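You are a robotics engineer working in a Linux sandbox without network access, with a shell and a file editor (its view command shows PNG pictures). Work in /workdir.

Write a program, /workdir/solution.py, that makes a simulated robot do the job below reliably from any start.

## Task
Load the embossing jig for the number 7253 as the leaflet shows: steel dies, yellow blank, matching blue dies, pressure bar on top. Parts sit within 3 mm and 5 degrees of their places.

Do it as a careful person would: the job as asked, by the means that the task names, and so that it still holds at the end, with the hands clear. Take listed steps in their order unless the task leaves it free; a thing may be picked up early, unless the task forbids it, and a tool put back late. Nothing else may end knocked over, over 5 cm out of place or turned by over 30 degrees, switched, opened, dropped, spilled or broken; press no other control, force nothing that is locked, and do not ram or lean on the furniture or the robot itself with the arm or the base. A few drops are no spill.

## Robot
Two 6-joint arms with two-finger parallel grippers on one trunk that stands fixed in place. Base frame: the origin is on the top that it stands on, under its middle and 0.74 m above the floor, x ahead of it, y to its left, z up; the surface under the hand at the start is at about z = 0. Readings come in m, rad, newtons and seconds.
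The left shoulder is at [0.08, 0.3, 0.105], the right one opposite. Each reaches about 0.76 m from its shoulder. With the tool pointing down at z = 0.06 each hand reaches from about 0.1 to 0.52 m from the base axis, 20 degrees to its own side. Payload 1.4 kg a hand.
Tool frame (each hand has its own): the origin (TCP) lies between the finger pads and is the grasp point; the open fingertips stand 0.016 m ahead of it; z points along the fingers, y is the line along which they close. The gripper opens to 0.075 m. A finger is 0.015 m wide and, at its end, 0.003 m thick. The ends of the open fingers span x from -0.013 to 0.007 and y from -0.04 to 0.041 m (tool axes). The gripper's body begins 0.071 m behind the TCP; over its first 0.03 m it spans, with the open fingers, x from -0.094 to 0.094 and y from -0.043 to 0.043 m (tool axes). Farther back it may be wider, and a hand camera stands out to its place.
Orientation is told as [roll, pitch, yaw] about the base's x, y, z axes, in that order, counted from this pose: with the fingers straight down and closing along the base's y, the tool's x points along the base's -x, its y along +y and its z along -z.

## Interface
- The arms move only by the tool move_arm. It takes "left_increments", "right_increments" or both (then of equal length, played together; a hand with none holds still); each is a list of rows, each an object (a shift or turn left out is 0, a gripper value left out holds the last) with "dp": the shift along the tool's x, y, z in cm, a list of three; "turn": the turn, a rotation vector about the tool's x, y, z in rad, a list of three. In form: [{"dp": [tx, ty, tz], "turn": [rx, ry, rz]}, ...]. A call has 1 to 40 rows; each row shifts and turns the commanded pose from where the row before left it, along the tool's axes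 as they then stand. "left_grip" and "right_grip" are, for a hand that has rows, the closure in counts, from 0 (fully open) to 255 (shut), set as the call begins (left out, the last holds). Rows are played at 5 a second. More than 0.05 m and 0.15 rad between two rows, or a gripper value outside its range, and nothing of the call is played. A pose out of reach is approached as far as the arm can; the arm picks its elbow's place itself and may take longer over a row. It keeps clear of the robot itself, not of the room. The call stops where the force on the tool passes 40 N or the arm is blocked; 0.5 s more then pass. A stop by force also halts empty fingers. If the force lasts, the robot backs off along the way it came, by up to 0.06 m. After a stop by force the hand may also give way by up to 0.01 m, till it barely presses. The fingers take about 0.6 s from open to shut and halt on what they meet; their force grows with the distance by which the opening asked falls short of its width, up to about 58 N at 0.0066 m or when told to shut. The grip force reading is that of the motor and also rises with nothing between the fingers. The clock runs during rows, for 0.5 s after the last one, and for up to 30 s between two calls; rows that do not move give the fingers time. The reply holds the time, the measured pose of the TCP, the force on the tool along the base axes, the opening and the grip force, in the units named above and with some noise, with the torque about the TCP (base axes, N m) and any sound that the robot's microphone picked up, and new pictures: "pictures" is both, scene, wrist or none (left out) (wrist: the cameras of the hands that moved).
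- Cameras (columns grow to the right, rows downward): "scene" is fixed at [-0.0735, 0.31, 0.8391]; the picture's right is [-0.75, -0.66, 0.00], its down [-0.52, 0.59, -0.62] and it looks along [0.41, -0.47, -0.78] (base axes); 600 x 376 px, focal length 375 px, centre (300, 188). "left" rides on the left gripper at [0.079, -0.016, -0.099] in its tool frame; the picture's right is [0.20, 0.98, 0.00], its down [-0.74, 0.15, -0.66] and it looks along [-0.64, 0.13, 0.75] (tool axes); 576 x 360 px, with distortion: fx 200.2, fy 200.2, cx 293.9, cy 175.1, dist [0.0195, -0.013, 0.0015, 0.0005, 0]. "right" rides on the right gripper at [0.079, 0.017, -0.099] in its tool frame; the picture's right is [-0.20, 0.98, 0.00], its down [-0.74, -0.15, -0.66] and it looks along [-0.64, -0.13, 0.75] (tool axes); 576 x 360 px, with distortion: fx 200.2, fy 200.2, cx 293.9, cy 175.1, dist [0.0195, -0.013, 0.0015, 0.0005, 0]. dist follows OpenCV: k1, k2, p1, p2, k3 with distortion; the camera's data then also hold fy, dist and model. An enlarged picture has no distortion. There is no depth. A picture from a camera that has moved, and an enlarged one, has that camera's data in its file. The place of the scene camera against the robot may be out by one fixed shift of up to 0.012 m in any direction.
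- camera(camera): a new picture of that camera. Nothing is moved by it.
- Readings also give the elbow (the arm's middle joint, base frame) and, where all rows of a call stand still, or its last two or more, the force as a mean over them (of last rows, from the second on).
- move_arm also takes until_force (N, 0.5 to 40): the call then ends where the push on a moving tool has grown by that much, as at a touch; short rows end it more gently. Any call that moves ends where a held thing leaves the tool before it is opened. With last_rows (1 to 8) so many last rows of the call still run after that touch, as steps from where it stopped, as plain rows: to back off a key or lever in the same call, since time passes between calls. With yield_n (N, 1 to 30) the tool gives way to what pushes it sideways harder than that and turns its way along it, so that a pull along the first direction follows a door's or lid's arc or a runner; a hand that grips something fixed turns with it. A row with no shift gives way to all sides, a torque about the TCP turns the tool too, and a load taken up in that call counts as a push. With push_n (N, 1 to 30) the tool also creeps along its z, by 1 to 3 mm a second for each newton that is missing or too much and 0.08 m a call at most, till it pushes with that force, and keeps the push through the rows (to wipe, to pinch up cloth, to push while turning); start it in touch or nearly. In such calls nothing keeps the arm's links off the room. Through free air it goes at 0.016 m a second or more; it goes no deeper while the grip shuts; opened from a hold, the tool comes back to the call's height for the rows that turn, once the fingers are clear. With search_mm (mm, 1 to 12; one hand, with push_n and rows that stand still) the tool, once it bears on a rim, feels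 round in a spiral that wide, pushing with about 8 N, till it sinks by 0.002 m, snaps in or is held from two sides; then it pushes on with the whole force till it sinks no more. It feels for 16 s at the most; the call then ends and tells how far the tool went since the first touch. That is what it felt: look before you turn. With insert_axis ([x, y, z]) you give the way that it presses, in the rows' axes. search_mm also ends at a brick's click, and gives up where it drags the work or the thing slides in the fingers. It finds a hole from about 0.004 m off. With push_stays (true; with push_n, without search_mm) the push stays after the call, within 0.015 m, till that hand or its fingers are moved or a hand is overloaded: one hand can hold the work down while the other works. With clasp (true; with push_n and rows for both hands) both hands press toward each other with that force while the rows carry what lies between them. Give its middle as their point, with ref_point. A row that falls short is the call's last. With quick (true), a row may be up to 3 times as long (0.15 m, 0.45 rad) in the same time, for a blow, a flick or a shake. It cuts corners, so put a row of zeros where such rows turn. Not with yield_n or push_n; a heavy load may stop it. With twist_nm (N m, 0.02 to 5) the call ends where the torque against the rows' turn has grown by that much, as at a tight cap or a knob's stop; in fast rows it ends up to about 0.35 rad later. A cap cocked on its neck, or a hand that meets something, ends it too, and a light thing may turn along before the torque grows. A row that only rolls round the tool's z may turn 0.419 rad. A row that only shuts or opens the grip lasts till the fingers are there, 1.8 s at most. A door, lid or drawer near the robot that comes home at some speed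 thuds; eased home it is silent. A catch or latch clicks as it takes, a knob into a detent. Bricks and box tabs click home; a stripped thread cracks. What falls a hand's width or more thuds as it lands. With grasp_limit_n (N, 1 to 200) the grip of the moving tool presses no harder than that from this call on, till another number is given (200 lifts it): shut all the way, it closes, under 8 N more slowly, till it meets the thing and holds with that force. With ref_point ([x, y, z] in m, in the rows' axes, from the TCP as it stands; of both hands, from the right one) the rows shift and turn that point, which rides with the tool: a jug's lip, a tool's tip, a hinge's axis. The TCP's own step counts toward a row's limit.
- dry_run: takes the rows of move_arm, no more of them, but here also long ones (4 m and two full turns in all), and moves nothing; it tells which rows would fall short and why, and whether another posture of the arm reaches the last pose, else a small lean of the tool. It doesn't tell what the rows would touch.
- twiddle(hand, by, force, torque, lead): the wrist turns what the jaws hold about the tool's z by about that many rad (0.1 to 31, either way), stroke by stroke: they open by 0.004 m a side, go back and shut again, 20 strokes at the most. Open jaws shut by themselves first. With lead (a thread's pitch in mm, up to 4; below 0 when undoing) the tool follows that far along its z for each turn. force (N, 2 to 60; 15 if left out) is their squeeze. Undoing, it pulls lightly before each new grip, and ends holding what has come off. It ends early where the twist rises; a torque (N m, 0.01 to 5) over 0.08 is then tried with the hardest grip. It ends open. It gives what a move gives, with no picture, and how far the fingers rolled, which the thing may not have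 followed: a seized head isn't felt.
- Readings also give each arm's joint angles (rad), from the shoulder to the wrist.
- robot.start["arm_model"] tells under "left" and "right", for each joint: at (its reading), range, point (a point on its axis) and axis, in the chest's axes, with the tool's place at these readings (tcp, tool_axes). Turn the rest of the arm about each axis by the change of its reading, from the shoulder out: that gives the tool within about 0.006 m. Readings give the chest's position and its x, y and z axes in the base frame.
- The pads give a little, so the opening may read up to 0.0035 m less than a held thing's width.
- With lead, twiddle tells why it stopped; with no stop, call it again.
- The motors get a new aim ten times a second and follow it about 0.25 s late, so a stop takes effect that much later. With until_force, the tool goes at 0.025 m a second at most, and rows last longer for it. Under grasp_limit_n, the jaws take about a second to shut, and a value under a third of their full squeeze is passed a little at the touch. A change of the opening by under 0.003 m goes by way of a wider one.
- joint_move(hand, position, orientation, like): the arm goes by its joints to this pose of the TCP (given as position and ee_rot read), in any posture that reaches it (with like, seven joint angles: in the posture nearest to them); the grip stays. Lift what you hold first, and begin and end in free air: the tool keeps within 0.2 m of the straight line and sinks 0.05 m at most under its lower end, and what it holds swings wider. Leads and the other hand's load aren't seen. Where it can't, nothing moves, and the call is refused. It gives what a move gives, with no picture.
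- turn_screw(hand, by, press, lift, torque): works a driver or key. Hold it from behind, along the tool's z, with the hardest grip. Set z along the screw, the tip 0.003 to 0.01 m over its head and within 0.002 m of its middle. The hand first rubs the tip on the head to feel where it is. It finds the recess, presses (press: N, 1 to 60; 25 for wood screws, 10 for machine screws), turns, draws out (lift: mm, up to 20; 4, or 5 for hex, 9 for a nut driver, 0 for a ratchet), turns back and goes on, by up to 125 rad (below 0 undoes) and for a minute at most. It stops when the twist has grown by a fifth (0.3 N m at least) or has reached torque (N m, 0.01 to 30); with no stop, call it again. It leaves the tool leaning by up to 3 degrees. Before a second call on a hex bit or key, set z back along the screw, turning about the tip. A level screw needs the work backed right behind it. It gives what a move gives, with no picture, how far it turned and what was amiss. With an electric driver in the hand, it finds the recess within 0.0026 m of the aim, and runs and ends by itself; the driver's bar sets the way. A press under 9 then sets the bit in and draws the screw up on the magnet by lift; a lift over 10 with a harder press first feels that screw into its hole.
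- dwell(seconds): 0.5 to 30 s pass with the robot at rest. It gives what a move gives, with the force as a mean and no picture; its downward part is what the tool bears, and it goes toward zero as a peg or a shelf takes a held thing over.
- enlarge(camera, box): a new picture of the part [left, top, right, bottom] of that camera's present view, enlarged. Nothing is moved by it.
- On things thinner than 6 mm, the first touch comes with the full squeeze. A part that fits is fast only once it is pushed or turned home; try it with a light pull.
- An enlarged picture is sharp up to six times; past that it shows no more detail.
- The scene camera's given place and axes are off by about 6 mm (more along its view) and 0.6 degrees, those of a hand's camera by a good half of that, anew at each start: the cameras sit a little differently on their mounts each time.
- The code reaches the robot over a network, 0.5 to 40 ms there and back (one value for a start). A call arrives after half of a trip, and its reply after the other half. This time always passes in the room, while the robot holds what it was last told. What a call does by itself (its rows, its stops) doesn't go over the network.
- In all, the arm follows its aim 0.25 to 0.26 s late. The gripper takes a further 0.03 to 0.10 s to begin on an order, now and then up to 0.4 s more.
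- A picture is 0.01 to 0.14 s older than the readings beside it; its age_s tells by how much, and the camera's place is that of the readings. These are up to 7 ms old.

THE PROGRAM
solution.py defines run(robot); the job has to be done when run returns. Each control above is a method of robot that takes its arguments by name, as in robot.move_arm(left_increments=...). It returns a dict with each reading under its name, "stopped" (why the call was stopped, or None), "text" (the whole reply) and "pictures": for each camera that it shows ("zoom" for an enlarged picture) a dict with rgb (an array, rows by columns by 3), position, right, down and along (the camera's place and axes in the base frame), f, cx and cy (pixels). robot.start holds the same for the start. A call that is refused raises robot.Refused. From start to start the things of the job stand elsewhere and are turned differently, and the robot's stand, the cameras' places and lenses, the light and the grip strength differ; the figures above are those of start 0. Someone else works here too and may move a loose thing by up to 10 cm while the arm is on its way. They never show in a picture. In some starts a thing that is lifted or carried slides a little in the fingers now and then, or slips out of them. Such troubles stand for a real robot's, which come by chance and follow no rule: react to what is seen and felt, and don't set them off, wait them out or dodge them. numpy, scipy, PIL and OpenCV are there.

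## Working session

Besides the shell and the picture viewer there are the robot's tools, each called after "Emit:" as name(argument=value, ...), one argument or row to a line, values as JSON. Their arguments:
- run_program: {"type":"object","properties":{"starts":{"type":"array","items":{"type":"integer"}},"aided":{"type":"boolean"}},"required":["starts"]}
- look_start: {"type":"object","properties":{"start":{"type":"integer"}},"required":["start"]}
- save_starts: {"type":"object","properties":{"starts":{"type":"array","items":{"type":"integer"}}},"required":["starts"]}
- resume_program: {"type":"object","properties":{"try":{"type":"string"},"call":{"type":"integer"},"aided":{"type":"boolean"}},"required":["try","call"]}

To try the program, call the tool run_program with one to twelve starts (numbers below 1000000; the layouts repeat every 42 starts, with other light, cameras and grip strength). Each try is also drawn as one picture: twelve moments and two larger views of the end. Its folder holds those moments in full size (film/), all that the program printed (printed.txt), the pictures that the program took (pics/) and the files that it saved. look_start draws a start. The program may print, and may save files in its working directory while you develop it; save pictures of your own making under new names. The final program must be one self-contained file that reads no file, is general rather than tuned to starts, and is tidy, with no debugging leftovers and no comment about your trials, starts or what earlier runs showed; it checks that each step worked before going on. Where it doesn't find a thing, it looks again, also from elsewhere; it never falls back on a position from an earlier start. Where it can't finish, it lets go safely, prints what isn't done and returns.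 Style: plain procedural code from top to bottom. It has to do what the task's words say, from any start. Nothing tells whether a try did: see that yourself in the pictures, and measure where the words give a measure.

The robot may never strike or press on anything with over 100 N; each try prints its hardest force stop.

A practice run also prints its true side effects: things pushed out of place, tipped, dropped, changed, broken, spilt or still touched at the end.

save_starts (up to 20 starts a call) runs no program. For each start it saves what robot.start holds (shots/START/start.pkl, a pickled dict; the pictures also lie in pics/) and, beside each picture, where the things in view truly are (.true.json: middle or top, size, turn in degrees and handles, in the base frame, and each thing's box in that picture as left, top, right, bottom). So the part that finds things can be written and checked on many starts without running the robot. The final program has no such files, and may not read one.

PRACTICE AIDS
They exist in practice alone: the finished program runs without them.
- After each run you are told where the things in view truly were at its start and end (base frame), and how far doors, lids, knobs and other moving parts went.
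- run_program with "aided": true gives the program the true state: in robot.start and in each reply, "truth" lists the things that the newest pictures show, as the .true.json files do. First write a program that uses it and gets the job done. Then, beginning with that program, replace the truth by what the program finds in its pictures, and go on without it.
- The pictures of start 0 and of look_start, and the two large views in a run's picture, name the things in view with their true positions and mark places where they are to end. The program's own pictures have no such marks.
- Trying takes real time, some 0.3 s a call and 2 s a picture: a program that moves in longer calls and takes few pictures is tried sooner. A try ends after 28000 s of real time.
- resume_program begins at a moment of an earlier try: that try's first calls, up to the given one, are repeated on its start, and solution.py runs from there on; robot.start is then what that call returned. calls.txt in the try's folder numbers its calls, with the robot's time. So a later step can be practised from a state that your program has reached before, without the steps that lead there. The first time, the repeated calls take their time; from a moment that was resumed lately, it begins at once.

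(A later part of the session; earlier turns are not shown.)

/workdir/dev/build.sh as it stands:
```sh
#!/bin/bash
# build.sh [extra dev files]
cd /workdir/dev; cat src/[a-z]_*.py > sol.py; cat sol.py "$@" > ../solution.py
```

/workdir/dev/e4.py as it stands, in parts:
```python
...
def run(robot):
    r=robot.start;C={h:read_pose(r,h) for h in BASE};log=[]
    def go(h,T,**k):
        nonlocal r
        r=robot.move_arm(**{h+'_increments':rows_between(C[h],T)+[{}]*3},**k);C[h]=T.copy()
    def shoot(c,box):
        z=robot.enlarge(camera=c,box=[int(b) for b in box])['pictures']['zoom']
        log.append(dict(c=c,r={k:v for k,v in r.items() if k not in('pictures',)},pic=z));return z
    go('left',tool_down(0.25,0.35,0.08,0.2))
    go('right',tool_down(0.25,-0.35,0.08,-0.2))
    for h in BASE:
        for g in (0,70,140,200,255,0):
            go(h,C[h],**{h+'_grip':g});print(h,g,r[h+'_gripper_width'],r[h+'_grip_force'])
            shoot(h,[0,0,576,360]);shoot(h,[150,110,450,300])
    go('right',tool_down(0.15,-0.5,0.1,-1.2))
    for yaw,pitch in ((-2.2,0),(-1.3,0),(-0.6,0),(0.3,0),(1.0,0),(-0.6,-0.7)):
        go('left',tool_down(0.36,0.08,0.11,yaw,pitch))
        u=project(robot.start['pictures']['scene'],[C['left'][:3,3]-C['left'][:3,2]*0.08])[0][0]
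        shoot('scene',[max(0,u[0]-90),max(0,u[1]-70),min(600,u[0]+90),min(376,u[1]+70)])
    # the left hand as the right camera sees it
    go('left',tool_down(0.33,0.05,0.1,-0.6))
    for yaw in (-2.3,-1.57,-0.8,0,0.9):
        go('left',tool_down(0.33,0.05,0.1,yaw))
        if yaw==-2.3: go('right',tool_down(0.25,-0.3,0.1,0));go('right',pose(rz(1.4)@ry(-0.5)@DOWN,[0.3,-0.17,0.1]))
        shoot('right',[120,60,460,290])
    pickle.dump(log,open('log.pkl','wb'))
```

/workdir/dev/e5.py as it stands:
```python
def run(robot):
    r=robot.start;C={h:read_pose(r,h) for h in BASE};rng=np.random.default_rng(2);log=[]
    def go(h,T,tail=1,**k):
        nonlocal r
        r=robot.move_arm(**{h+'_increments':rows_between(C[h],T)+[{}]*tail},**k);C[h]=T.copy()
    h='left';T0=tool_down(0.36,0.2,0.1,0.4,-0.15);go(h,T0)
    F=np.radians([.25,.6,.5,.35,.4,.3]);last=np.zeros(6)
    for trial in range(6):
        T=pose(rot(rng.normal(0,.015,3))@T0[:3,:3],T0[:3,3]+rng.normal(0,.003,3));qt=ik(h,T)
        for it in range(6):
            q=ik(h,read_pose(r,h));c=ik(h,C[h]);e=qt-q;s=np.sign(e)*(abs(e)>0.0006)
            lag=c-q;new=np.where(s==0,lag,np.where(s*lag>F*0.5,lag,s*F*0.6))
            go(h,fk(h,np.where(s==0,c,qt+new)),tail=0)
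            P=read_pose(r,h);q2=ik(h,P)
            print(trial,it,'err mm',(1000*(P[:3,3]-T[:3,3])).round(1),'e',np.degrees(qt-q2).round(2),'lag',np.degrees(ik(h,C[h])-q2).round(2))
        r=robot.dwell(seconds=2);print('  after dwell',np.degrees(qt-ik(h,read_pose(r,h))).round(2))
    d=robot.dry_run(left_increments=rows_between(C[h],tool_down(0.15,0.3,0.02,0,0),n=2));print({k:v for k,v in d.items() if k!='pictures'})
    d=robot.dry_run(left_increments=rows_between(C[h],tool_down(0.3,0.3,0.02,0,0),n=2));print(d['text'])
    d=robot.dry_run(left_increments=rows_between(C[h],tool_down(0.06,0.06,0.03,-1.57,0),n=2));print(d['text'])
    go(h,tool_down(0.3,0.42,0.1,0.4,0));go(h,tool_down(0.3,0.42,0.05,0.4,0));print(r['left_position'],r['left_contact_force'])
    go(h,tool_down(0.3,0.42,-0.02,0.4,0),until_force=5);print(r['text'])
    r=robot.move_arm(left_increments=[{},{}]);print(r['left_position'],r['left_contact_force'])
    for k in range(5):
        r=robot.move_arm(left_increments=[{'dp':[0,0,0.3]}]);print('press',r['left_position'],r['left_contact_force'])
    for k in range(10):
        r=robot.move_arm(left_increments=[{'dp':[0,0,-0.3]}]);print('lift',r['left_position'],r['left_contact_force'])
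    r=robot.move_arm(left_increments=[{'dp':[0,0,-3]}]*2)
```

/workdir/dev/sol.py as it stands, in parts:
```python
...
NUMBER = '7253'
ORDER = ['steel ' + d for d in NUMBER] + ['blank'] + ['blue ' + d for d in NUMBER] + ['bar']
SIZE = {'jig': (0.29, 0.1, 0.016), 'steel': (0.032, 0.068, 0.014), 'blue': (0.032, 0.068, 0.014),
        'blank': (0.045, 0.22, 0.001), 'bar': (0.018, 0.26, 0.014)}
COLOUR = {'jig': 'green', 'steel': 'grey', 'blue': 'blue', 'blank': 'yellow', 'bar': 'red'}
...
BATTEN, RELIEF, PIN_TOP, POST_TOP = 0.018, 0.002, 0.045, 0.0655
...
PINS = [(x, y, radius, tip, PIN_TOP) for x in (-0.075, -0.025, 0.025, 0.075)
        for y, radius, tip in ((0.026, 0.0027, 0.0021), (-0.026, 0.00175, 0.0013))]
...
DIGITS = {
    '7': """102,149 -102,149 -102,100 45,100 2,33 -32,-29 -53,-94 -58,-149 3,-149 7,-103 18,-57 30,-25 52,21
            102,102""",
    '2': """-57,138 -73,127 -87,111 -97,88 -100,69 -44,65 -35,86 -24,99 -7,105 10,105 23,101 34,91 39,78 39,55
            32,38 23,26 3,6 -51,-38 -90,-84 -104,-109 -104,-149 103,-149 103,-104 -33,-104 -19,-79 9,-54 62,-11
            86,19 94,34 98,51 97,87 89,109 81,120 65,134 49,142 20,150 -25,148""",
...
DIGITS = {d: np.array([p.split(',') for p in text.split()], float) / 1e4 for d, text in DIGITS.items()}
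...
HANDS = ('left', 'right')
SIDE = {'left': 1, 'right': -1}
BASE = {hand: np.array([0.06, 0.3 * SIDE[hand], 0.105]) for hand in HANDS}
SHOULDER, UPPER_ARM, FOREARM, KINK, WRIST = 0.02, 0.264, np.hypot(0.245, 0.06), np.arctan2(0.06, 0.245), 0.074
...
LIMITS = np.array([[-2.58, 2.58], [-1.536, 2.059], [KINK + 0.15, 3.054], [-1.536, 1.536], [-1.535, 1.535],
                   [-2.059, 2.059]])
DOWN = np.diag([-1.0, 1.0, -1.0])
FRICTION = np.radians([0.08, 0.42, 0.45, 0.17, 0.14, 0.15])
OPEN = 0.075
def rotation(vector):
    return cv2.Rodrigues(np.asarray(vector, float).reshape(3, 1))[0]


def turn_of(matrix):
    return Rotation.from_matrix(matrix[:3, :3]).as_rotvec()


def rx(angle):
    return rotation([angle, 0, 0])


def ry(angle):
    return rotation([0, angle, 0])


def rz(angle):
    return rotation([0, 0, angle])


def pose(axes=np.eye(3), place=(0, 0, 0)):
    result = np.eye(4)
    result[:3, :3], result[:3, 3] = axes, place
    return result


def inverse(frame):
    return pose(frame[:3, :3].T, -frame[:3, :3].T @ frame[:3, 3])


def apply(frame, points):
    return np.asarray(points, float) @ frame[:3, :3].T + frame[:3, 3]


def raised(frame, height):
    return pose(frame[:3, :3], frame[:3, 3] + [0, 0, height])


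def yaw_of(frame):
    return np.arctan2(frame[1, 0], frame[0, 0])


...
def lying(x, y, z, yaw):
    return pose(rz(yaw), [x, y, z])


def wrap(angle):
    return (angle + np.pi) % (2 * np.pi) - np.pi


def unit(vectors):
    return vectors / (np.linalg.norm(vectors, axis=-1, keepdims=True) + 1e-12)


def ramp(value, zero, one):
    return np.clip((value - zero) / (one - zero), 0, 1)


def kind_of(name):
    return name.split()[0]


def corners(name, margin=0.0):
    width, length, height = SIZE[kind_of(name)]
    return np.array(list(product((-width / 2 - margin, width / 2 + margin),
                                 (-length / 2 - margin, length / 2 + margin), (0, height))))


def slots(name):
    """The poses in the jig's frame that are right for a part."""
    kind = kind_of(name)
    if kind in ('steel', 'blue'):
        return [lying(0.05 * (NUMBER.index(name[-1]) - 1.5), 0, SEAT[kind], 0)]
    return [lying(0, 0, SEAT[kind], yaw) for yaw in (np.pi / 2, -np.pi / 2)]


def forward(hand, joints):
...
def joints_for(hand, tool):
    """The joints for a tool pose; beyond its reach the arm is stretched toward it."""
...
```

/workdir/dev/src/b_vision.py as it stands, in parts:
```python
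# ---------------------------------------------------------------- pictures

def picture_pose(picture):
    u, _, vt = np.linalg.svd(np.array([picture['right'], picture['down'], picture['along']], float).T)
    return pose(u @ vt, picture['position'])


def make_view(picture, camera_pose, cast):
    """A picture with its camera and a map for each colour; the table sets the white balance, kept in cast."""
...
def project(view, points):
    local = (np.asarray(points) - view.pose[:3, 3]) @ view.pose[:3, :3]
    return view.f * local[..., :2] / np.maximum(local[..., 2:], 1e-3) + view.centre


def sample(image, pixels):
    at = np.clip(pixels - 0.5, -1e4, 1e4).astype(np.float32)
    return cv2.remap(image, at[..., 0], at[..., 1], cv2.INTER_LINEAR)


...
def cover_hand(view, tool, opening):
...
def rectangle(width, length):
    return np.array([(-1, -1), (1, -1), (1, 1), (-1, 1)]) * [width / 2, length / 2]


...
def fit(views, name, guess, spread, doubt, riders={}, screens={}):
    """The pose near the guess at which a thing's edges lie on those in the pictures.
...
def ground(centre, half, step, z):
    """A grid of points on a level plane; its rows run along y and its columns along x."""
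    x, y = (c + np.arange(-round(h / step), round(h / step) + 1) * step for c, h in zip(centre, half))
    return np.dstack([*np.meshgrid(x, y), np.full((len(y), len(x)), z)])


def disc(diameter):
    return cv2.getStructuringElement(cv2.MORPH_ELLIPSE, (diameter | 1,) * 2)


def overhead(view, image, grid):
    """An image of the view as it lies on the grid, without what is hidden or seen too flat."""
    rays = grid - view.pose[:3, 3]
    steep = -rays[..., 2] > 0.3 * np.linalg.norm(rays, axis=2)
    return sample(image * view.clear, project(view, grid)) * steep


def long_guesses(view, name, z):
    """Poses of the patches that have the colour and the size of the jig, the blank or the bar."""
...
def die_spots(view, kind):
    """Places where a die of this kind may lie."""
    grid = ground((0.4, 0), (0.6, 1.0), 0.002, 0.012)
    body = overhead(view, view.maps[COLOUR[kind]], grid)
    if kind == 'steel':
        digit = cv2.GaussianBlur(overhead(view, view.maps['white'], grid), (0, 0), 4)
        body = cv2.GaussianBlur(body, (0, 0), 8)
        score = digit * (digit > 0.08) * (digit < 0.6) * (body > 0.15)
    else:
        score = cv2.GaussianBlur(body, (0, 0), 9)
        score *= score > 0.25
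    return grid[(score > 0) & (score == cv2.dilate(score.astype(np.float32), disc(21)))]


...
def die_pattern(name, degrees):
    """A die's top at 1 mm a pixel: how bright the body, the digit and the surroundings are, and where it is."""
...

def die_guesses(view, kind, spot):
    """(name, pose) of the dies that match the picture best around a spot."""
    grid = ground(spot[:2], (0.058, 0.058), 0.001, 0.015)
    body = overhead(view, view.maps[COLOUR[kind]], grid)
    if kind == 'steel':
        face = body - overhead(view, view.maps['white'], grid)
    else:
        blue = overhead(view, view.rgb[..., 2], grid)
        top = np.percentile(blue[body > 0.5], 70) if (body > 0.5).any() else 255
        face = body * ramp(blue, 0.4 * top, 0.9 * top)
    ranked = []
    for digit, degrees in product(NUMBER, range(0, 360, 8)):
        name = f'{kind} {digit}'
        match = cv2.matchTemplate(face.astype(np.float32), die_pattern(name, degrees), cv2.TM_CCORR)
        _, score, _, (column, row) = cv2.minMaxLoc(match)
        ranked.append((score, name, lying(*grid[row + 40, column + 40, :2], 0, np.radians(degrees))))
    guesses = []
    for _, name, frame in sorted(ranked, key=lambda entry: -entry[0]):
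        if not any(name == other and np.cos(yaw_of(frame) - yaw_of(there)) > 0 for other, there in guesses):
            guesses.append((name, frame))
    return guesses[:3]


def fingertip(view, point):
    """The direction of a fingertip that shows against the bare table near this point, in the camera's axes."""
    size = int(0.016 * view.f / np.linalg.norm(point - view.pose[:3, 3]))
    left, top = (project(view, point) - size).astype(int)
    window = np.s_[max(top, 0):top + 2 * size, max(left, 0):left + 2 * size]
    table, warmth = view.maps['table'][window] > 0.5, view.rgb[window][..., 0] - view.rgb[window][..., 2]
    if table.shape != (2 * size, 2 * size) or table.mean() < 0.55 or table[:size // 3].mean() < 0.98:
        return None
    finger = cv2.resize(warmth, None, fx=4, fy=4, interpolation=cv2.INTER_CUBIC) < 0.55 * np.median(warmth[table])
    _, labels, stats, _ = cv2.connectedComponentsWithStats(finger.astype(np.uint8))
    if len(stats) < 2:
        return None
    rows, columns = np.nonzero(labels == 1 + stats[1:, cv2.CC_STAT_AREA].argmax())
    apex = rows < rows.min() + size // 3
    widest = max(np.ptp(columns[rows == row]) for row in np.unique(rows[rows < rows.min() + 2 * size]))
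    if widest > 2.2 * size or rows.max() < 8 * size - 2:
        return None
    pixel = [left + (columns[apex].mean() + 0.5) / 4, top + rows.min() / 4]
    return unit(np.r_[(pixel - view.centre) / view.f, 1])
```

```bash
cd /workdir/dev/src; python3 - <<'E'
s=open('b_vision.py').read()
a=s.index('def die_guesses');b=s.index('def fingertip')
new='''def die_guess(view, kind, spot):
    """The name and pose of the die that matches the picture best around a spot."""
    grid = ground(spot[:2], (0.058, 0.058), 0.001, spot[2] + 0.015)
    body = overhead(view, view.maps[COLOUR[kind]], grid)
    if kind == 'steel':
        face = body - overhead(view, view.maps['white'], grid)
    else:
        blue = overhead(view, view.rgb[..., 2], grid)
        top = np.percentile(blue[body > 0.5], 70) if (body > 0.5).any() else 255
        face = body * ramp(blue, 0.4 * top + 1, 0.9 * top + 2)
    ranked = []
    for digit, degrees in product(NUMBER, range(0, 360, 8)):
        match = cv2.matchTemplate(face.astype(np.float32), die_pattern(f'{kind} {digit}', degrees), cv2.TM_CCORR)
        _, score, _, (column, row) = cv2.minMaxLoc(match)
        ranked.append((score, digit, degrees, *grid[row + 40, column + 40, :2]))
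    _, digit, degrees, x, y = max(ranked)
    return f'{kind} {digit}', lying(x, y, spot[2], np.radians(degrees))


def read_digit(view, kind, frame):
    """(agreement, name, pose) of the digit that a die at this pose shows, upright or upside down."""
    grid, readings = ground((0, 0), (0.013, 0.018), 0.0005, 0.0155 if kind == 'steel' else 0.014), []
    for digit, flip in product(NUMBER, (0, np.pi)):
        turned = frame @ pose(rz(flip))
        pixels = project(view, apply(turned, grid))
        seen = sample(view.clear, pixels) > 0.99
        shape = cv2.fillPoly(np.zeros(grid.shape[:2], np.float32),
                             [np.round((DIGITS[digit] + [0.013, 0.018]) * 2000).astype(np.int32)], 1.0)
        if kind == 'blue':
            shape = -cv2.dilate(shape, disc(5))
        light, shape = sample(view.rgb[..., 2], pixels)[seen], cv2.GaussianBlur(shape, (0, 0), 1.5)[seen]
        agreement = unit(light - light.mean()) @ unit(shape - shape.mean()) if seen.mean() > 0.6 else 0.0
        readings.append((agreement, f'{kind} {digit}', turned))
    return max(readings, key=lambda reading: reading[0])


'''
s=s[:a]+new+s[b:]
s=s.replace("return grid[(score > 0) & (score == cv2.dilate(score.astype(np.float32), disc(21)))]","return grid[(score > 0) & (score == cv2.dilate(score.astype(np.float32), disc(21)))] * [1, 1, 0]")
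open('b_vision.py','w').write(s)
E
cat > c_motion.py <<'E'
# ---------------------------------------------------------------- the robot's state

class Trouble(Exception):
    """A step has not worked."""


def read_pose(reading, hand):
    return pose(Rotation.from_euler('xyz', reading[hand + '_ee_rot']).as_matrix() @ DOWN, reading[hand + '_position'])


def new_bot(robot):
    """All that the program knows. model holds eight joint errors for each arm, then the jig's x, y and yaw."""
    start = robot.start
    bot = SimpleNamespace(robot=robot, reading=start, arms={}, lenses={}, things={}, loaded={}, held=None, failed=[],
                          model=np.zeros(19), doubt=np.diag(np.square(([0.035] * 6 + [0.015] * 2) * 2 + [1, 1, 3])),
                          floor=np.zeros(FLOOR.shape[:2], np.float32))
    for camera, picture in start['pictures'].items():
        bot.lenses[camera] = SimpleNamespace(pose=picture_pose(picture), f=picture['f'], cast=np.zeros(2),
                                             centre=np.array([picture['cx'], picture['cy']]),
                                             size=np.array(picture['rgb'].shape[1::-1]))
    for hand in HANDS:
        tool = read_pose(start, hand)
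        bot.arms[hand] = SimpleNamespace(command=tool, side=np.zeros(6), trim=np.zeros(6), parked=False,
                                         mount=inverse(tool) @ bot.lenses[hand].pose)
    return bot


def joint_errors(model, hand, joints):
    """How far the true joints are from their readings: fixed offsets, and the sag under the arm's weight."""
    errors = model[8 * HANDS.index(hand):][:8]
    forearm = FOREARM * np.sin(joints[1] + joints[2] - KINK)
    return errors[:6] + [0, errors[6] * (2 * UPPER_ARM * np.sin(joints[1]) + forearm), errors[7] * forearm, 0, 0, 0]


def read_joints(bot, hand):
    return joints_for(hand, read_pose(bot.reading, hand))


def tool_pose(bot, hand, model=None):
    joints = read_joints(bot, hand)
    return forward(hand, joints + joint_errors(bot.model if model is None else model, hand, joints))


def motor_joints(bot, hand, tool):
    joints = joints_for(hand, tool)
    return joints - joint_errors(bot.model, hand, joints)


def leeway(bot, hand, tool):
    """The angle by which the joints keep off their limits at this pose; below zero it is out of reach."""
    joints = motor_joints(bot, hand, tool)
    return min((joints - LIMITS[:, 0]).min(), (LIMITS[:, 1] - joints).min(), joints_for(hand, tool)[2] - LIMITS[2, 0])


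def opening(bot, hand):
    return bot.reading[hand + '_gripper_width']


def learn(bot, hand, name, found, z):
    """Corrects the joint errors by the sight of a thing that lies level at height z; the jig also keeps its place.

    Returns the thing's pose under the corrected errors.
    """
    in_tool = inverse(tool_pose(bot, hand)) @ found.pose

    def misfit(model):
        frame = tool_pose(bot, hand, model) @ in_tool
        return np.r_[frame[:2, 3] - model[16:18], frame[2, 3] - z, -frame[1, 2], frame[0, 2],
                     wrap(yaw_of(frame) - model[18])]

    used = list(range(6)) if name == 'jig' else [2, 3, 4]
    noise = (4 * found.error + np.diag(np.square([0.0012] * 3 + [0.005] * 3)))[np.ix_(used, used)]
    slopes = np.transpose([misfit(bot.model + 1e-5 * e) - misfit(bot.model) for e in np.eye(19)])[used] / 1e-5
    error = misfit(bot.model)[used]

    def surprise():
        return error @ np.linalg.solve(slopes @ bot.doubt @ slopes.T + noise, error)

    if name == 'jig' and surprise() > 25:
        bot.doubt[16:, 16:] += np.eye(3)
    if surprise() < 40:
        gain = bot.doubt @ slopes.T @ np.linalg.inv(slopes @ bot.doubt @ slopes.T + noise)
        bot.model, bot.doubt = bot.model - gain @ error, bot.doubt - gain @ slopes @ bot.doubt
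        bot.doubt += np.diag(np.square([0.0004] * 16 + [0.0003, 0.0003, 0.001]))
    return tool_pose(bot, hand) @ in_tool


def look(bot, camera, points=None):
    """A new view from a camera: all that it sees, or enlarged so that it just shows these points."""
    lens = bot.lenses[camera]
    if camera in HANDS:
        lens.pose = tool_pose(bot, camera) @ bot.arms[camera].mount
    middle, half = lens.size / 2, lens.size / 2
    if points is not None:
        pixels = np.clip(project(lens, points), 0, lens.size)
        half = half * np.clip((np.ptp(pixels, axis=0) / lens.size).max(), 1 / 6, 1)
        middle = np.clip((pixels.min(0) + pixels.max(0)) / 2, half, lens.size - half)
    box = [int(value) for value in np.round([*(middle - half), *(middle + half)])]
    view = make_view(bot.robot.enlarge(camera=camera, box=box)['pictures']['zoom'], lens.pose, lens.cast)
    view.clear[:3], view.clear[-3:], view.clear[:, :3], view.clear[:, -3:] = 0, 0, 0, 0
    if camera in HANDS:
        cover_hand(view, tool_pose(bot, camera), opening(bot, camera))
    return view


# ---------------------------------------------------------------- moving

def between(start, goal, step, angle):
    """Poses along the straight way to the goal, the goal included."""
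    shift, turn = goal[:3, 3] - start[:3, 3], turn_of(inverse(start) @ goal)
    count = max(1, int(np.ceil(max(np.linalg.norm(shift) / step, np.linalg.norm(turn) / angle))))
    return [pose(start[:3, :3] @ rotation(turn * s), start[:3, 3] + shift * s) for s in np.arange(1, count + 1) / count]


def row_to(start, goal):
    step = inverse(start) @ goal
    return {'dp': (100 * step[:3, 3]).tolist(), 'turn': turn_of(step).tolist()}


def play(bot, hand, rows, width=None, **options):
    if width is not None:
        options[hand + '_grip'] = int(round(255 * (1 - np.clip(width, 0, OPEN) / OPEN)))
    bot.arms[hand].parked = False
    for first in range(0, len(rows), 40):
        bot.reading = bot.robot.move_arm(**{hand + '_increments': rows[first:first + 40]}, **options)
        if bot.reading['stopped']:
            bot.arms[hand].command = read_pose(bot.reading, hand)
            raise Trouble(f"the {hand} arm was stopped: {bot.reading['stopped']}")


def move(bot, hand, goals, width=None, step=0.03, rest=1, free=True):
    """Takes the tool through the goals, leading each joint by its friction. In free air it learns what else lags."""
    arm, here, last, rows = bot.arms[hand], tool_pose(bot, hand), read_joints(bot, hand), []
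    for goal in goals:
        for frame in between(here, goal, step, 0.12):
            wanted = motor_joints(bot, hand, frame)
            arm.side, last = np.clip(arm.side + (wanted - last) / 0.0015, -1, 1), wanted
            for command in between(arm.command, forward(hand, wanted + arm.trim + FRICTION * arm.side), 0.045, 0.145):
                rows.append(row_to(arm.command, command))
                arm.command = command
        here = goal
    play(bot, hand, rows + [{}] * rest, width)
    if free:
        if distance(tool_pose(bot, hand), here) > 0.025:
            arm.command, arm.trim = read_pose(bot.reading, hand), np.zeros(6)
            raise Trouble(f'the {hand} arm has not got to its goal')
        arm.trim = np.clip(arm.trim + 0.7 * (last - read_joints(bot, hand)), -0.025, 0.025)


def distance(a, b):
    return np.linalg.norm(a[:3, 3] - b[:3, 3])


def settle(bot, hand, goal, tolerance, lever=0.03, step=0.01):
    """Moves to a goal nearby until the readings agree with it; turns count by what they do at the lever's end."""
    for _ in range(5):
        move(bot, hand, [goal], step=step, rest=2)
        here = tool_pose(bot, hand)
        if np.hypot(distance(here, goal), lever * np.linalg.norm(turn_of(inverse(here) @ goal))) < tolerance:
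            return


def grip(bot, hand, width, **options):
    play(bot, hand, [{}] * 5, width, **options)


E
cat > d_plan.py <<'E'
# ---------------------------------------------------------------- keeping clear

CELL = 0.004
FLOOR = ground((0.4, 0), (0.6, 1.0), CELL, 0)


def cells(points):
    return np.clip(np.round((points[..., :2] - FLOOR[0, 0, :2]) / CELL).astype(np.int32), 0,
                   np.array(FLOOR.shape[1::-1], np.int32) - 1)


def stamp(heights, points, height):
    area = cv2.fillConvexPoly(np.zeros(heights.shape, np.uint8), cv2.convexHull(cells(points)), 1) > 0
    heights[area] = np.maximum(heights[area], height)
    return area


def map_floor(bot, views):
    """The heights of all that is not part of the job: low for any other thing, tall for the white leaflet."""
    table, white = (np.max([overhead(view, view.maps[colour], FLOOR) for view in views], 0) > 0.5
                    for colour in ('table', 'white'))
    other = (~table).astype(np.uint8)
    for name, frame in bot.things.items():
        other[stamp(np.zeros(table.shape), apply(frame, corners(name, 0.014)), 0)] = 0
    other = cv2.morphologyEx(other, cv2.MORPH_OPEN, disc(5))
    sheet = cv2.morphologyEx((other & white).astype(np.uint8), cv2.MORPH_CLOSE, disc(13)) & other
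    sheet = cv2.morphologyEx(sheet, cv2.MORPH_OPEN, disc(23))
    bot.floor = np.maximum(0.028 * other, np.minimum(3 * CELL * cv2.distanceTransform(sheet, cv2.DIST_L2, 3), 0.27))
    bot.floor = bot.floor.astype(np.float32)
    for place, radius, height in ((BASE['left'], 0.04, 0.15), (BASE['right'], 0.04, 0.15), (np.zeros(3), 0.03, 0.6)):
        bot.floor[np.linalg.norm(FLOOR[..., :2] - place[:2], axis=2) < radius] = height


def obstacles(bot, without, margin):
    """A map of the heights of all things but these, each widened by the margin."""
    heights = bot.floor.copy()
    frames = {name: frame for name, frame in bot.things.items() if name not in without}
    if 'jig' in frames:
        frames.update({name: frames['jig'] @ seat for name, seat in bot.loaded.items()})
        for x, y, radius, _, top in PINS:
            stamp(heights, apply(frames['jig'], np.c_[rectangle(radius, radius) + [x, y], np.zeros(4)]), top + radius)
    for name, frame in frames.items():
        box = apply(frame, corners(name))
        stamp(heights, box, box[:, 2].max() + RELIEF)
    return cv2.dilate(heights, disc(2 * round(margin / CELL) + 1))


def hand_points(width):
    """Points on the fingers, the gripper's body and the camera, in the tool's frame."""
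    sections = [(0.013, -0.006, 0.003, 0.003), (0.0, -0.013, 0.009, 0.007), (-0.02, -0.02, 0.015, 0.014),
                (-0.045, -0.035, 0.022, 0.025)]
    fingers = [(x, side * (width / 2 + y), z) for z, back, front, thick in sections
               for side in (-1, 1) for x in (back, (back + front) / 2, front) for y in (0, thick)]
    return np.array(fingers + list(product(np.linspace(-0.094, 0.094, 13), np.linspace(-0.045, 0.045, 7), [-0.071])))


def part_points(name):
    width, length, _ = SIZE[kind_of(name)]
    return ground((0, 0), (width / 2, length / 2), min(width / 4, 0.009), 0).reshape(-1, 3)


def clearance(heights, points):
    at = cells(points)
    return (points[:, 2] - heights[at[:, 1], at[:, 0]]).min()


def radius_of(hand, frame):
    return np.linalg.norm(frame[:2, 3] - BASE[hand][:2])


def at_radius(hand, frame, radius):
    out = unit(np.r_[frame[:2, 3] - BASE[hand][:2], 0]) * (radius - radius_of(hand, frame))
    return pose(frame[:3, :3], frame[:3, 3] + out)


def within_reach(bot, hand, frame):
    """The pose, drawn toward the arm's base as far as it takes."""
    for pull in np.arange(0, 0.2, 0.005):
        nearer = at_radius(hand, frame, radius_of(hand, frame) - pull)
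        if leeway(bot, hand, nearer) > 0.03:
            return nearer
    return frame


def levelled(tool, held):
    """The tool's pose, tilted so that the part that it holds is level."""
    up = (tool @ held)[:3, 2]
    return pose(rotation(unit(np.cross(up, [0, 0, 1])) * np.arccos(np.clip(up[2], -1, 1))) @ tool[:3, :3], tool[:3, 3])


def upper_hull(values):
    hull = []
    for i, value in enumerate(values):
        while len(hull) > 1 and ((values[hull[-1]] - values[hull[-2]]) * (i - hull[-2])
                                 <= (value - values[hull[-2]]) * (hull[-1] - hull[-2])):
            hull.pop()
        hull.append(i)
    return np.interp(np.arange(len(values)), hull, values[hull])


def route(bot, hand, start, goal, width, name=None, held=None):
    """Poses that take the hand, and a part held level, over the obstacles and no higher; None if there is no way."""
    body = hand_points(width) if name is None else np.vstack([hand_points(width), apply(held, part_points(name))])
    first, last = joints_for(hand, start), joints_for(hand, goal)
    count = 2 + int(np.max(abs(last - first) * [25, 25, 25, 15, 15, 10]))
    swing = [forward(hand, first + s * (last - first)) for s in np.linspace(0, 1, count)]
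    if name is not None:
        swing = [levelled(frame, held) for frame in swing]
    for margin, aside in ((0.02, 0.012), (0.012, 0.008), (0.005, 0.004)):
        heights = obstacles(bot, [name], aside)
        for widest in (1.0, 0.48, 0.42, 0.36, 0.3, 0.24):
            arc = [at_radius(hand, frame, np.clip(radius_of(hand, frame), 0.17, widest)) for frame in swing]
            path = [start] + between(start, arc[0], 0.012, 0.1) + arc[1:] + between(arc[-1], goal, 0.012, 0.1)
            z = np.array([frame[2, 3] for frame in path])
            lowest = z + [margin - clearance(heights, apply(frame, body)) for frame in path]
            lifts = np.maximum(upper_hull(lowest) - z, 0)
            path = [raised(frame, lift) for frame, lift in zip(path, lifts)]
            if max(lifts[0], lifts[-1]) < 0.07 and all(leeway(bot, hand, frame) > 0.012 for frame in path[1:]):
                return path + [goal]
    return None


def thinned(path, step):
    """The path with poses about a step apart, slower and with a halt at either end."""
    kept = [path[0], path[0]]
    for i, frame in enumerate(path[1:-2], 1):
        stride = step * min(1, 0.3 + 0.15 * min(i, len(path) - 2 - i))
        if distance(kept[-1], frame) > stride or np.linalg.norm(turn_of(inverse(kept[-1]) @ frame)) > 3.5 * stride:
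            kept.append(frame)
    return kept + [path[-2], path[-2], path[-1]]


def clear_of_robot(bot, hand, path):
    """Whether the robot itself lets the arm follow a path."""
    poses = [bot.arms[hand].command] + [forward(hand, motor_joints(bot, hand, path[i]))
                                        for i in np.unique(np.linspace(0, len(path) - 1, 20).astype(int))]
    reply = bot.robot.dry_run(**{hand + '_increments': [row_to(a, b) for a, b in zip(poses, poses[1:])]})
    return 'fall short' not in reply['text']


def travel(bot, hand, goal, width=None):
    load = (bot.held.name, bot.held.pose) if bot.held and bot.held.hand == hand else ()
    path = route(bot, hand, tool_pose(bot, hand), goal, max(opening(bot, hand), width or 0), *load)
    if path is None:
        raise Trouble(f'the {hand} arm has no clear way')
    move(bot, hand, thinned(path, 0.016 if load else 0.022), width, step=0.04)


def park(bot, hand):
    if not bot.arms[hand].parked:
        travel(bot, hand, forward(hand, [1.1 * SIDE[hand], -0.15, 1.65, 1.35, 0, 0]))
        bot.arms[hand].parked = True


def other_hand(hand):
    return HANDS[1 - HANDS.index(hand)]


# ---------------------------------------------------------------- choosing grasps and places

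FINGERTIP, FINGERTIP_RADIUS = np.array([-0.002, 0, 0.009]), 0.007


@lru_cache(None)
def grasps(kind):
    """The ways to hold a part, the plainest first: the tool's pose in the part's frame and how wide it opens."""
    width, length, _ = SIZE[kind]
    die, found = kind in ('steel', 'blue'), []
    for quarter, pitch, lean, skew, shift in product((1, 3, 0, 2), (0, 10, -10, 20, -20, 28, 35, 40, 44),
                                                     (0, 6, -6, 12, -12), (0, 15, -15, 30, -30), (0, 0.018)):
        across = quarter % 2 == 1
        if (not die and (skew or shift or not across)) or (not across and (skew or shift or lean)):
            continue
        span = width / np.cos(np.radians(skew)) + 0.02 * np.tan(np.radians(abs(skew))) if across else length
        wide, slant = min(span + 0.02, OPEN), np.sin(np.radians(abs(lean)))
        low = -0.0045 - slant * span / 2 if kind == 'blank' else max(0.0035, 0.002 + slant * wide / 2)
        heading = rz(quarter * np.pi / 2)
        axes = heading @ rz(np.radians(skew)) @ rx(np.radians(lean)) @ ry(-np.radians(pitch)) @ DOWN
        tool = pose(axes, heading @ [-shift, 0, low + FINGERTIP_RADIUS] - axes @ FINGERTIP)
        cost = ((pitch + 2) / 18) ** 2 + abs(lean) / 4 + abs(skew) / 6 + shift / 0.005 + (0 if across else 2)
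        found.append(SimpleNamespace(cost=cost, tool=tool, wide=wide, span=width if across else length,
                                     square=not (skew or shift or (lean and kind != 'blank'))))
    return sorted(found, key=lambda grasp: grasp.cost)


def pin_top(name):
    return POST_TOP if name == 'bar' else PIN_TOP


def in_jig(name, slot, held):
    """The tool's pose in the jig's frame that seats the part. The blank goes in with the fingertips level."""
    if name == 'blank':
        lean = np.arctan2(held[1, 2], held[1, 0])
        lean = lean - np.pi * round(lean / np.pi)
        slot = raised(slot, SIZE['blank'][0] / 2 * abs(np.sin(lean))) @ pose(ry(lean))
    return slot @ inverse(held)


def slot_for(bot, hand, name, held):
    """(cost, slot) for the best way to put a part that is held so into the jig, or None."""
    options = []
    for slot in slots(name):
        seated = in_jig(name, slot, held)
        if abs(seated[0 if kind_of(name) in ('steel', 'blue') else 1, 1]) < 0.97 or seated[2, 2] > -np.cos(0.53):
            continue
        tool = bot.things['jig'] @ seated
        room = min(leeway(bot, hand, raised(tool, up)) for up in (0, pin_top(name) - slot[2, 3] + 0.016))
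        if room > 0.04 and clearance(bot.floor, apply(tool, hand_points(0.04))) > 0.005:
            options.append((0.1 / room + 2 * ramp(radius_of(hand, tool), 0.2, 0.12), slot))
    return min(options, key=lambda option: option[0], default=None)


def pick_cost(bot, hand, name, frame, grasp, heights):
    """What it costs to take a part at this pose with this grasp, or None where that can't be done."""
    tool = frame @ grasp.tool
    room = leeway(bot, hand, tool)
    if room < 0.025 or leeway(bot, hand, raised(tool, 0.022)) < 0.015:
        return None
    points = apply(tool, hand_points(grasp.wide))
    gap = min(clearance(heights, points) + 0.002, clearance(heights, points[points[:, 2] > 0.02]))
    if gap < -0.03:
        return None
    used = sum(name == other and hand == arm and grasp is tried for other, arm, tried in bot.failed)
    return (grasp.cost + 0.05 / room + 2 * ramp(radius_of(hand, tool), 0.2, 0.12) + 3 * used
            + (30 - 1000 * gap if gap < 0 else 0))


def direct_grasps(bot, name):
    """(cost, hand, grasp, slot) for the grasps with which a hand can put the part into the jig."""
    found = []
    for hand, grasp in product(HANDS, grasps(kind_of(name))):
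        place = slot_for(bot, hand, name, inverse(grasp.tool)) if grasp.square else None
        if place:
            found.append((place[0], hand, grasp, place[1]))
    return found


def resting_places(bot, hand, name, held):
    """Free places on the table for a held part, best first by how well it can be taken from there to the jig."""
    wide, near = obstacles(bot, [name], 0.022), obstacles(bot, [name], 0.004)
    onward = sorted(direct_grasps(bot, name), key=lambda way: way[0] + way[2].cost)
    onward = [way for arm in HANDS for way in [way for way in onward if way[1] == arm][:6]]
    footprint, body, places = part_points(name), hand_points(0.06), []
    for x, y, yaw in product(np.arange(0.14, 0.58, 0.03), np.arange(-0.6, 0.61, 0.03), np.arange(12) * np.pi / 6):
        frame = lying(x, y, 0, yaw)
        tool = frame @ inverse(held)
        if not 0.2 < radius_of(hand, frame) < 0.56 or clearance(wide, apply(frame, footprint)) < 0:
            continue
        if leeway(bot, hand, raised(tool, 0.04)) < 0.06 or leeway(bot, hand, tool) < 0.06:
            continue
        if clearance(near, apply(raised(tool, 0.004), body)) < 0:
            continue
        costs = [(cost, pick_cost(bot, arm, name, frame, grasp, near)) for cost, arm, grasp, _ in onward
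                 if radius_of(arm, frame) < 0.58]
        cost = min([a + b for a, b in costs if b is not None], default=50)
        places.append((cost + 3 * distance(frame, bot.things[name]) + 2 * distance(frame, bot.things['jig']), frame))
    return [frame for _, frame in sorted(places, key=lambda place: place[0])]


def over_slot(bot, name, slot, held, gap):
    return raised(bot.things['jig'] @ in_jig(name, slot, held), pin_top(name) - slot[2, 3] + gap)


def choose_grasp(bot, name):
    """The hand, the grasp and the way to it: straight on to the jig if that is easy, else by way of the table."""
    frame, heights, options = bot.things[name], obstacles(bot, [name], 0.004), []
    direct = {(hand, id(grasp)): (cost, slot) for cost, hand, grasp, slot in direct_grasps(bot, name)}
    for hand, grasp in product(HANDS, grasps(kind_of(name))):
        cost = pick_cost(bot, hand, name, frame, grasp, heights) if radius_of(hand, frame) < 0.75 else None
        if cost is not None:
            onward, slot = direct.get((hand, id(grasp)), (40 if name == 'blank' else 6, None))
            options.append((cost + onward, hand, grasp, slot))
    for _, hand, grasp, slot in sorted(options, key=lambda option: option[0])[:40]:
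        tool, held = frame @ grasp.tool, inverse(grasp.tool)
        above = within_reach(bot, hand, raised(tool, 0.04))
        if slot is not None and not route(bot, hand, above, over_slot(bot, name, slot, held, 0.014), grasp.span, name, held):
            continue
        path = route(bot, hand, tool_pose(bot, hand), above, grasp.wide)
        if path:
            park(bot, other_hand(hand))
            if clear_of_robot(bot, hand, path + [tool]):
                return hand, grasp
    raise Trouble(f'no hand can take the {name} where it lies')


E
cat > e_job.py <<'E'
# ---------------------------------------------------------------- looking round

ON_TABLE = [0.03, 0.03, 0.004, 0.015, 0.015, 0.3]
ANYHOW = [0.03, 0.03, 0.03, 0.08, 0.08, 0.3]


def rest_height(name):
    return BATTEN if name == 'blank' else 0.0


def swing_to(bot, hand, joints):
    """Goes to a posture high above all things by way of the joints."""
    start = read_joints(bot, hand)
    path = [start + s * (np.array(joints) - start) for s in np.linspace(0, 1, 2 + int(8 * abs(joints - start).max()))]
    move(bot, hand, [forward(hand, q + joint_errors(bot.model, hand, q)) for q in path[1:]], OPEN, step=0.04, rest=2)


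def lookout(base, side, shoulder=-0.3, pitch=-0.3):
    """A high posture with the hand swung to one side so that its camera looks down."""
    return np.array([base, shoulder, np.pi + pitch - shoulder - 1.45, 1.45, -0.62 * side, 1.57 * side])


def rise(bot, hand):
    """Lifts the hand above all things, drawing it in first."""
    joints = read_joints(bot, hand)
    if tool_pose(bot, hand)[2, 3] < 0.2:
        park(bot, hand) if tool_pose(bot, hand)[2, 3] < 0.1 else None
        joints = read_joints(bot, hand)
        swing_to(bot, hand, np.r_[joints[0], -0.45, 1.75, 1.45, 0, joints[5]])


def find_mount(bot, hand):
    """Corrects the camera's place on the hand by where it sees the two fingertips."""
    arm, rays = bot.arms[hand], {}
    for base in (0.0, 0.4, -0.3, 0.7, 0.2, -0.5, 0.55):
        swing_to(bot, hand, lookout(base * SIDE[hand], SIDE[hand]))
        tips = {side: np.array([0.006, side * (opening(bot, hand) / 2 + 0.002), 0.013]) for side in (-1, 1)}
        tool = tool_pose(bot, hand)
        view = look(bot, hand, apply(tool, [tips[-1] - [0, 0.025, 0], tips[1] + [0, 0.025, 0]]))
        for side, tip in tips.items():
            ray = fingertip(view, apply(tool, tip))
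            if ray is not None:
                rays[side] = np.eye(3) - np.outer(*[arm.mount[:3, :3] @ ray] * 2)
        if len(rays) == 2:
            place = np.linalg.solve(sum(rays.values()), sum(rays[side] @ tips[side] for side in rays))
            if np.linalg.norm(place - arm.mount[:3, 3]) < 0.016:
                arm.mount = pose(arm.mount[:3, :3], place)
                return
            rays = {}
    print(f'The {hand} camera has not seen its fingertips; its place is taken as given.')


def screens_for(bot, name):
    """The parts that may stand between a camera and this thing."""
    screens = {other: frame for other, frame in bot.things.items() if other not in (name, 'jig')}
    if name != 'jig' and 'jig' in bot.things:
        screens.update({other: bot.things['jig'] @ seat for other, seat in bot.loaded.items() if other != name})
    return {other: frame for other, frame in screens.items()
            if name not in bot.things or distance(frame, bot.things[name]) < 0.3}


def fit_thing(bot, views, name, guess, spread, doubt):
    return fit(views, name, guess, spread, doubt, bot.loaded if name == 'jig' else {}, screens_for(bot, name))


def scan(bot, camera, spread=ON_TABLE):
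    """Looks for the missing things in what one camera sees now; returns that view."""
    wide = look(bot, camera)
    missing = [name for name in ['jig'] + ORDER if name not in bot.things and name not in bot.loaded]
    for name in [name for name in missing if name in ('jig', 'blank', 'bar')]:
        fits, close = [], None
        for z in {rest_height(name), 0.0}:
            for guess in long_guesses(wide, name, z):
                if close is None or distance(guess, fits[-1].pose) > 0.03:
                    close = look(bot, camera, apply(guess, corners(name, 0.025)))
                fits.append(fit_thing(bot, [close], name, guess, spread, 0.012))
        best = max(fits, key=lambda found: found.quality, default=None)
        if best and best.quality > 0.5:
            bot.things[name] = best.pose
    for kind in {kind_of(name) for name in missing} & {'steel', 'blue'}:
        for spot in die_spots(wide, kind):
            known = [frame for name, frame in bot.things.items() if kind_of(name) == kind]
            known += [bot.things['jig'] @ seat for seat in bot.loaded.values() if 'jig' in bot.things]
            if any(np.linalg.norm(frame[:2, 3] - spot[:2]) < 0.028 for frame in known) or radius_of('left', pose(place=spot)) > 1.2:
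                continue
            close = look(bot, camera, spot + np.array(list(product((-0.05, 0.05), (-0.05, 0.05), (0.01,)))))
            name, guess = die_guess(close, kind, spot)
            agreement, name, guess = read_digit(close, kind, fit([close], name, guess, spread, 0.005).pose)
            found = fit([close], name, guess, spread, 0.003)
            if agreement > 0.65 and found.quality > 0.4 and name not in bot.loaded:
                bot.things[name] = found.pose
    return wide


def sweep(bot, wanted, rounds):
    """Looks over the table from above, hand after hand, and with the scene camera; returns the hands' views."""
    views = []
    for side, bases, pitch in rounds:
        for hand in HANDS:
            rise(bot, other_hand(hand))
            swing_to(bot, other_hand(hand), lookout(1.2 * SIDE[other_hand(hand)], side * SIDE[other_hand(hand)]))
            rise(bot, hand)
            for base in bases:
                swing_to(bot, hand, lookout(base * SIDE[hand], side * SIDE[hand], pitch=pitch))
                views.append(scan(bot, hand))
        if all(name in bot.things for name in wanted):
            break
        scan(bot, 'scene')
    return views


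def calibrate(bot, hand):
    """Learns the arm's joint errors from views of the jig out of several high postures."""
    for side, shoulder in ((1, -0.45), (1, 0.15), (-1, 0.0), (-1, -0.45)):
        options = []
        for base, pitch, tilt in product(np.arange(-1.0, 1.3, 0.1), (-0.25, -0.45, -0.65), (0.35, 0.6, 0.85)):
            joints = lookout(base * SIDE[hand], side * SIDE[hand], shoulder, pitch)
            joints[4] = np.sign(joints[4]) * tilt
            tool = forward(hand, joints)
            seen = apply(inverse(tool @ bot.arms[hand].mount), bot.things['jig'][:3, 3])
            if tool[2, 3] > 0.3 and np.linalg.norm(tool[:2, 3]) > 0.17:
                options.append((np.linalg.norm(unit(seen) - [0, -0.33, 0.94]) + 0.5 * seen[2], tuple(joints)))
        swing_to(bot, hand, np.array(min(options)[1]))
        wide = look(bot, hand)
        guesses = [guess for guess in long_guesses(wide, 'jig', 0) if np.cos(yaw_of(guess) - yaw_of(bot.things['jig'])) > 0]
        guess = min(guesses, key=lambda frame: distance(frame, bot.things['jig']), default=bot.things['jig'])
        rough = fit_thing(bot, [wide], 'jig', guess, ANYHOW, 0.02)
        found = fit_thing(bot, [look(bot, hand, apply(rough.pose, corners('jig', 0.02)))], 'jig', rough.pose, ANYHOW, 0.005)
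        if found.quality > 0.6:
            bot.things['jig'] = learn(bot, hand, 'jig', found, 0)
    swing_to(bot, hand, lookout(1.2 * SIDE[hand], SIDE[hand]))


ROUNDS = [(1, (1.2, 0.65, 0.1, -0.45), -0.3), (-1, (0.6, 0.1, -0.4, -0.9), -0.5), (1, (1.6, 0.9, 0.35, -0.2), -0.6)]


def survey(bot):
    """Finds the jig, calibrates both arms on it, then finds the parts and maps all else."""
    for hand in HANDS:
        rise(bot, hand)
        find_mount(bot, hand)
        swing_to(bot, hand, lookout(1.2 * SIDE[hand], SIDE[hand]))
    scan(bot, 'scene')
    if 'jig' not in bot.things:
        sweep(bot, ['jig'], ROUNDS)
    if 'jig' not in bot.things:
        raise Trouble('the jig is nowhere to be seen')
    bot.things = {'jig': bot.things['jig']}
    for hand in HANDS:
        calibrate(bot, hand)
    map_floor(bot, sweep(bot, ORDER, ROUNDS))


E
cat > f_run.py <<'E'
def run(robot):
    bot = new_bot(robot)
    survey(bot)
E
cd ..; ./build.sh; python3 - <<'E'
from sol import *
np.set_printoptions(precision=3,suppress=True)
for h,y in(('left',-1),('right',1)):
  M=pose(np.array([[-.2*y,.98,0],[-.74,-.15*y,-.66],[-.64,-.13*y,.75]]).T,[.079,.016*y,-.099])
  for side in(1,-1):
    T=forward(h,lookout(0,side));C=T@M;print(h,side,T[:3,3],C[:3,3],C[:3,2],C[:3,1])
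  print(forward(h,[0,-.45,1.75,1.45,0,0])[:3,3],forward(h,[0,-.15,1.65,1.35,0,0])[:3,3])
E
```

```text
left 1 [0.287 0.168 0.284] [0.264 0.161 0.41 ] [ 0.167  0.085 -0.977] [-0.174  0.986  0.058]
left -1 [0.287 0.432 0.284] [0.234 0.439 0.4  ] [ 0.415 -0.085 -0.9  ] [ 0.112 -0.986  0.147]
[0.236 0.3   0.227] [0.308 0.3   0.2  ]
right 1 [ 0.287 -0.432  0.284] [ 0.234 -0.439  0.4  ] [ 0.415  0.085 -0.9  ] [0.112 0.986 0.147]
right -1 [ 0.287 -0.168  0.284] [ 0.264 -0.161  0.41 ] [ 0.167 -0.085 -0.977] [-0.174 -0.986  0.058]
[ 0.236 -0.3    0.227] [ 0.308 -0.3    0.2  ]
```

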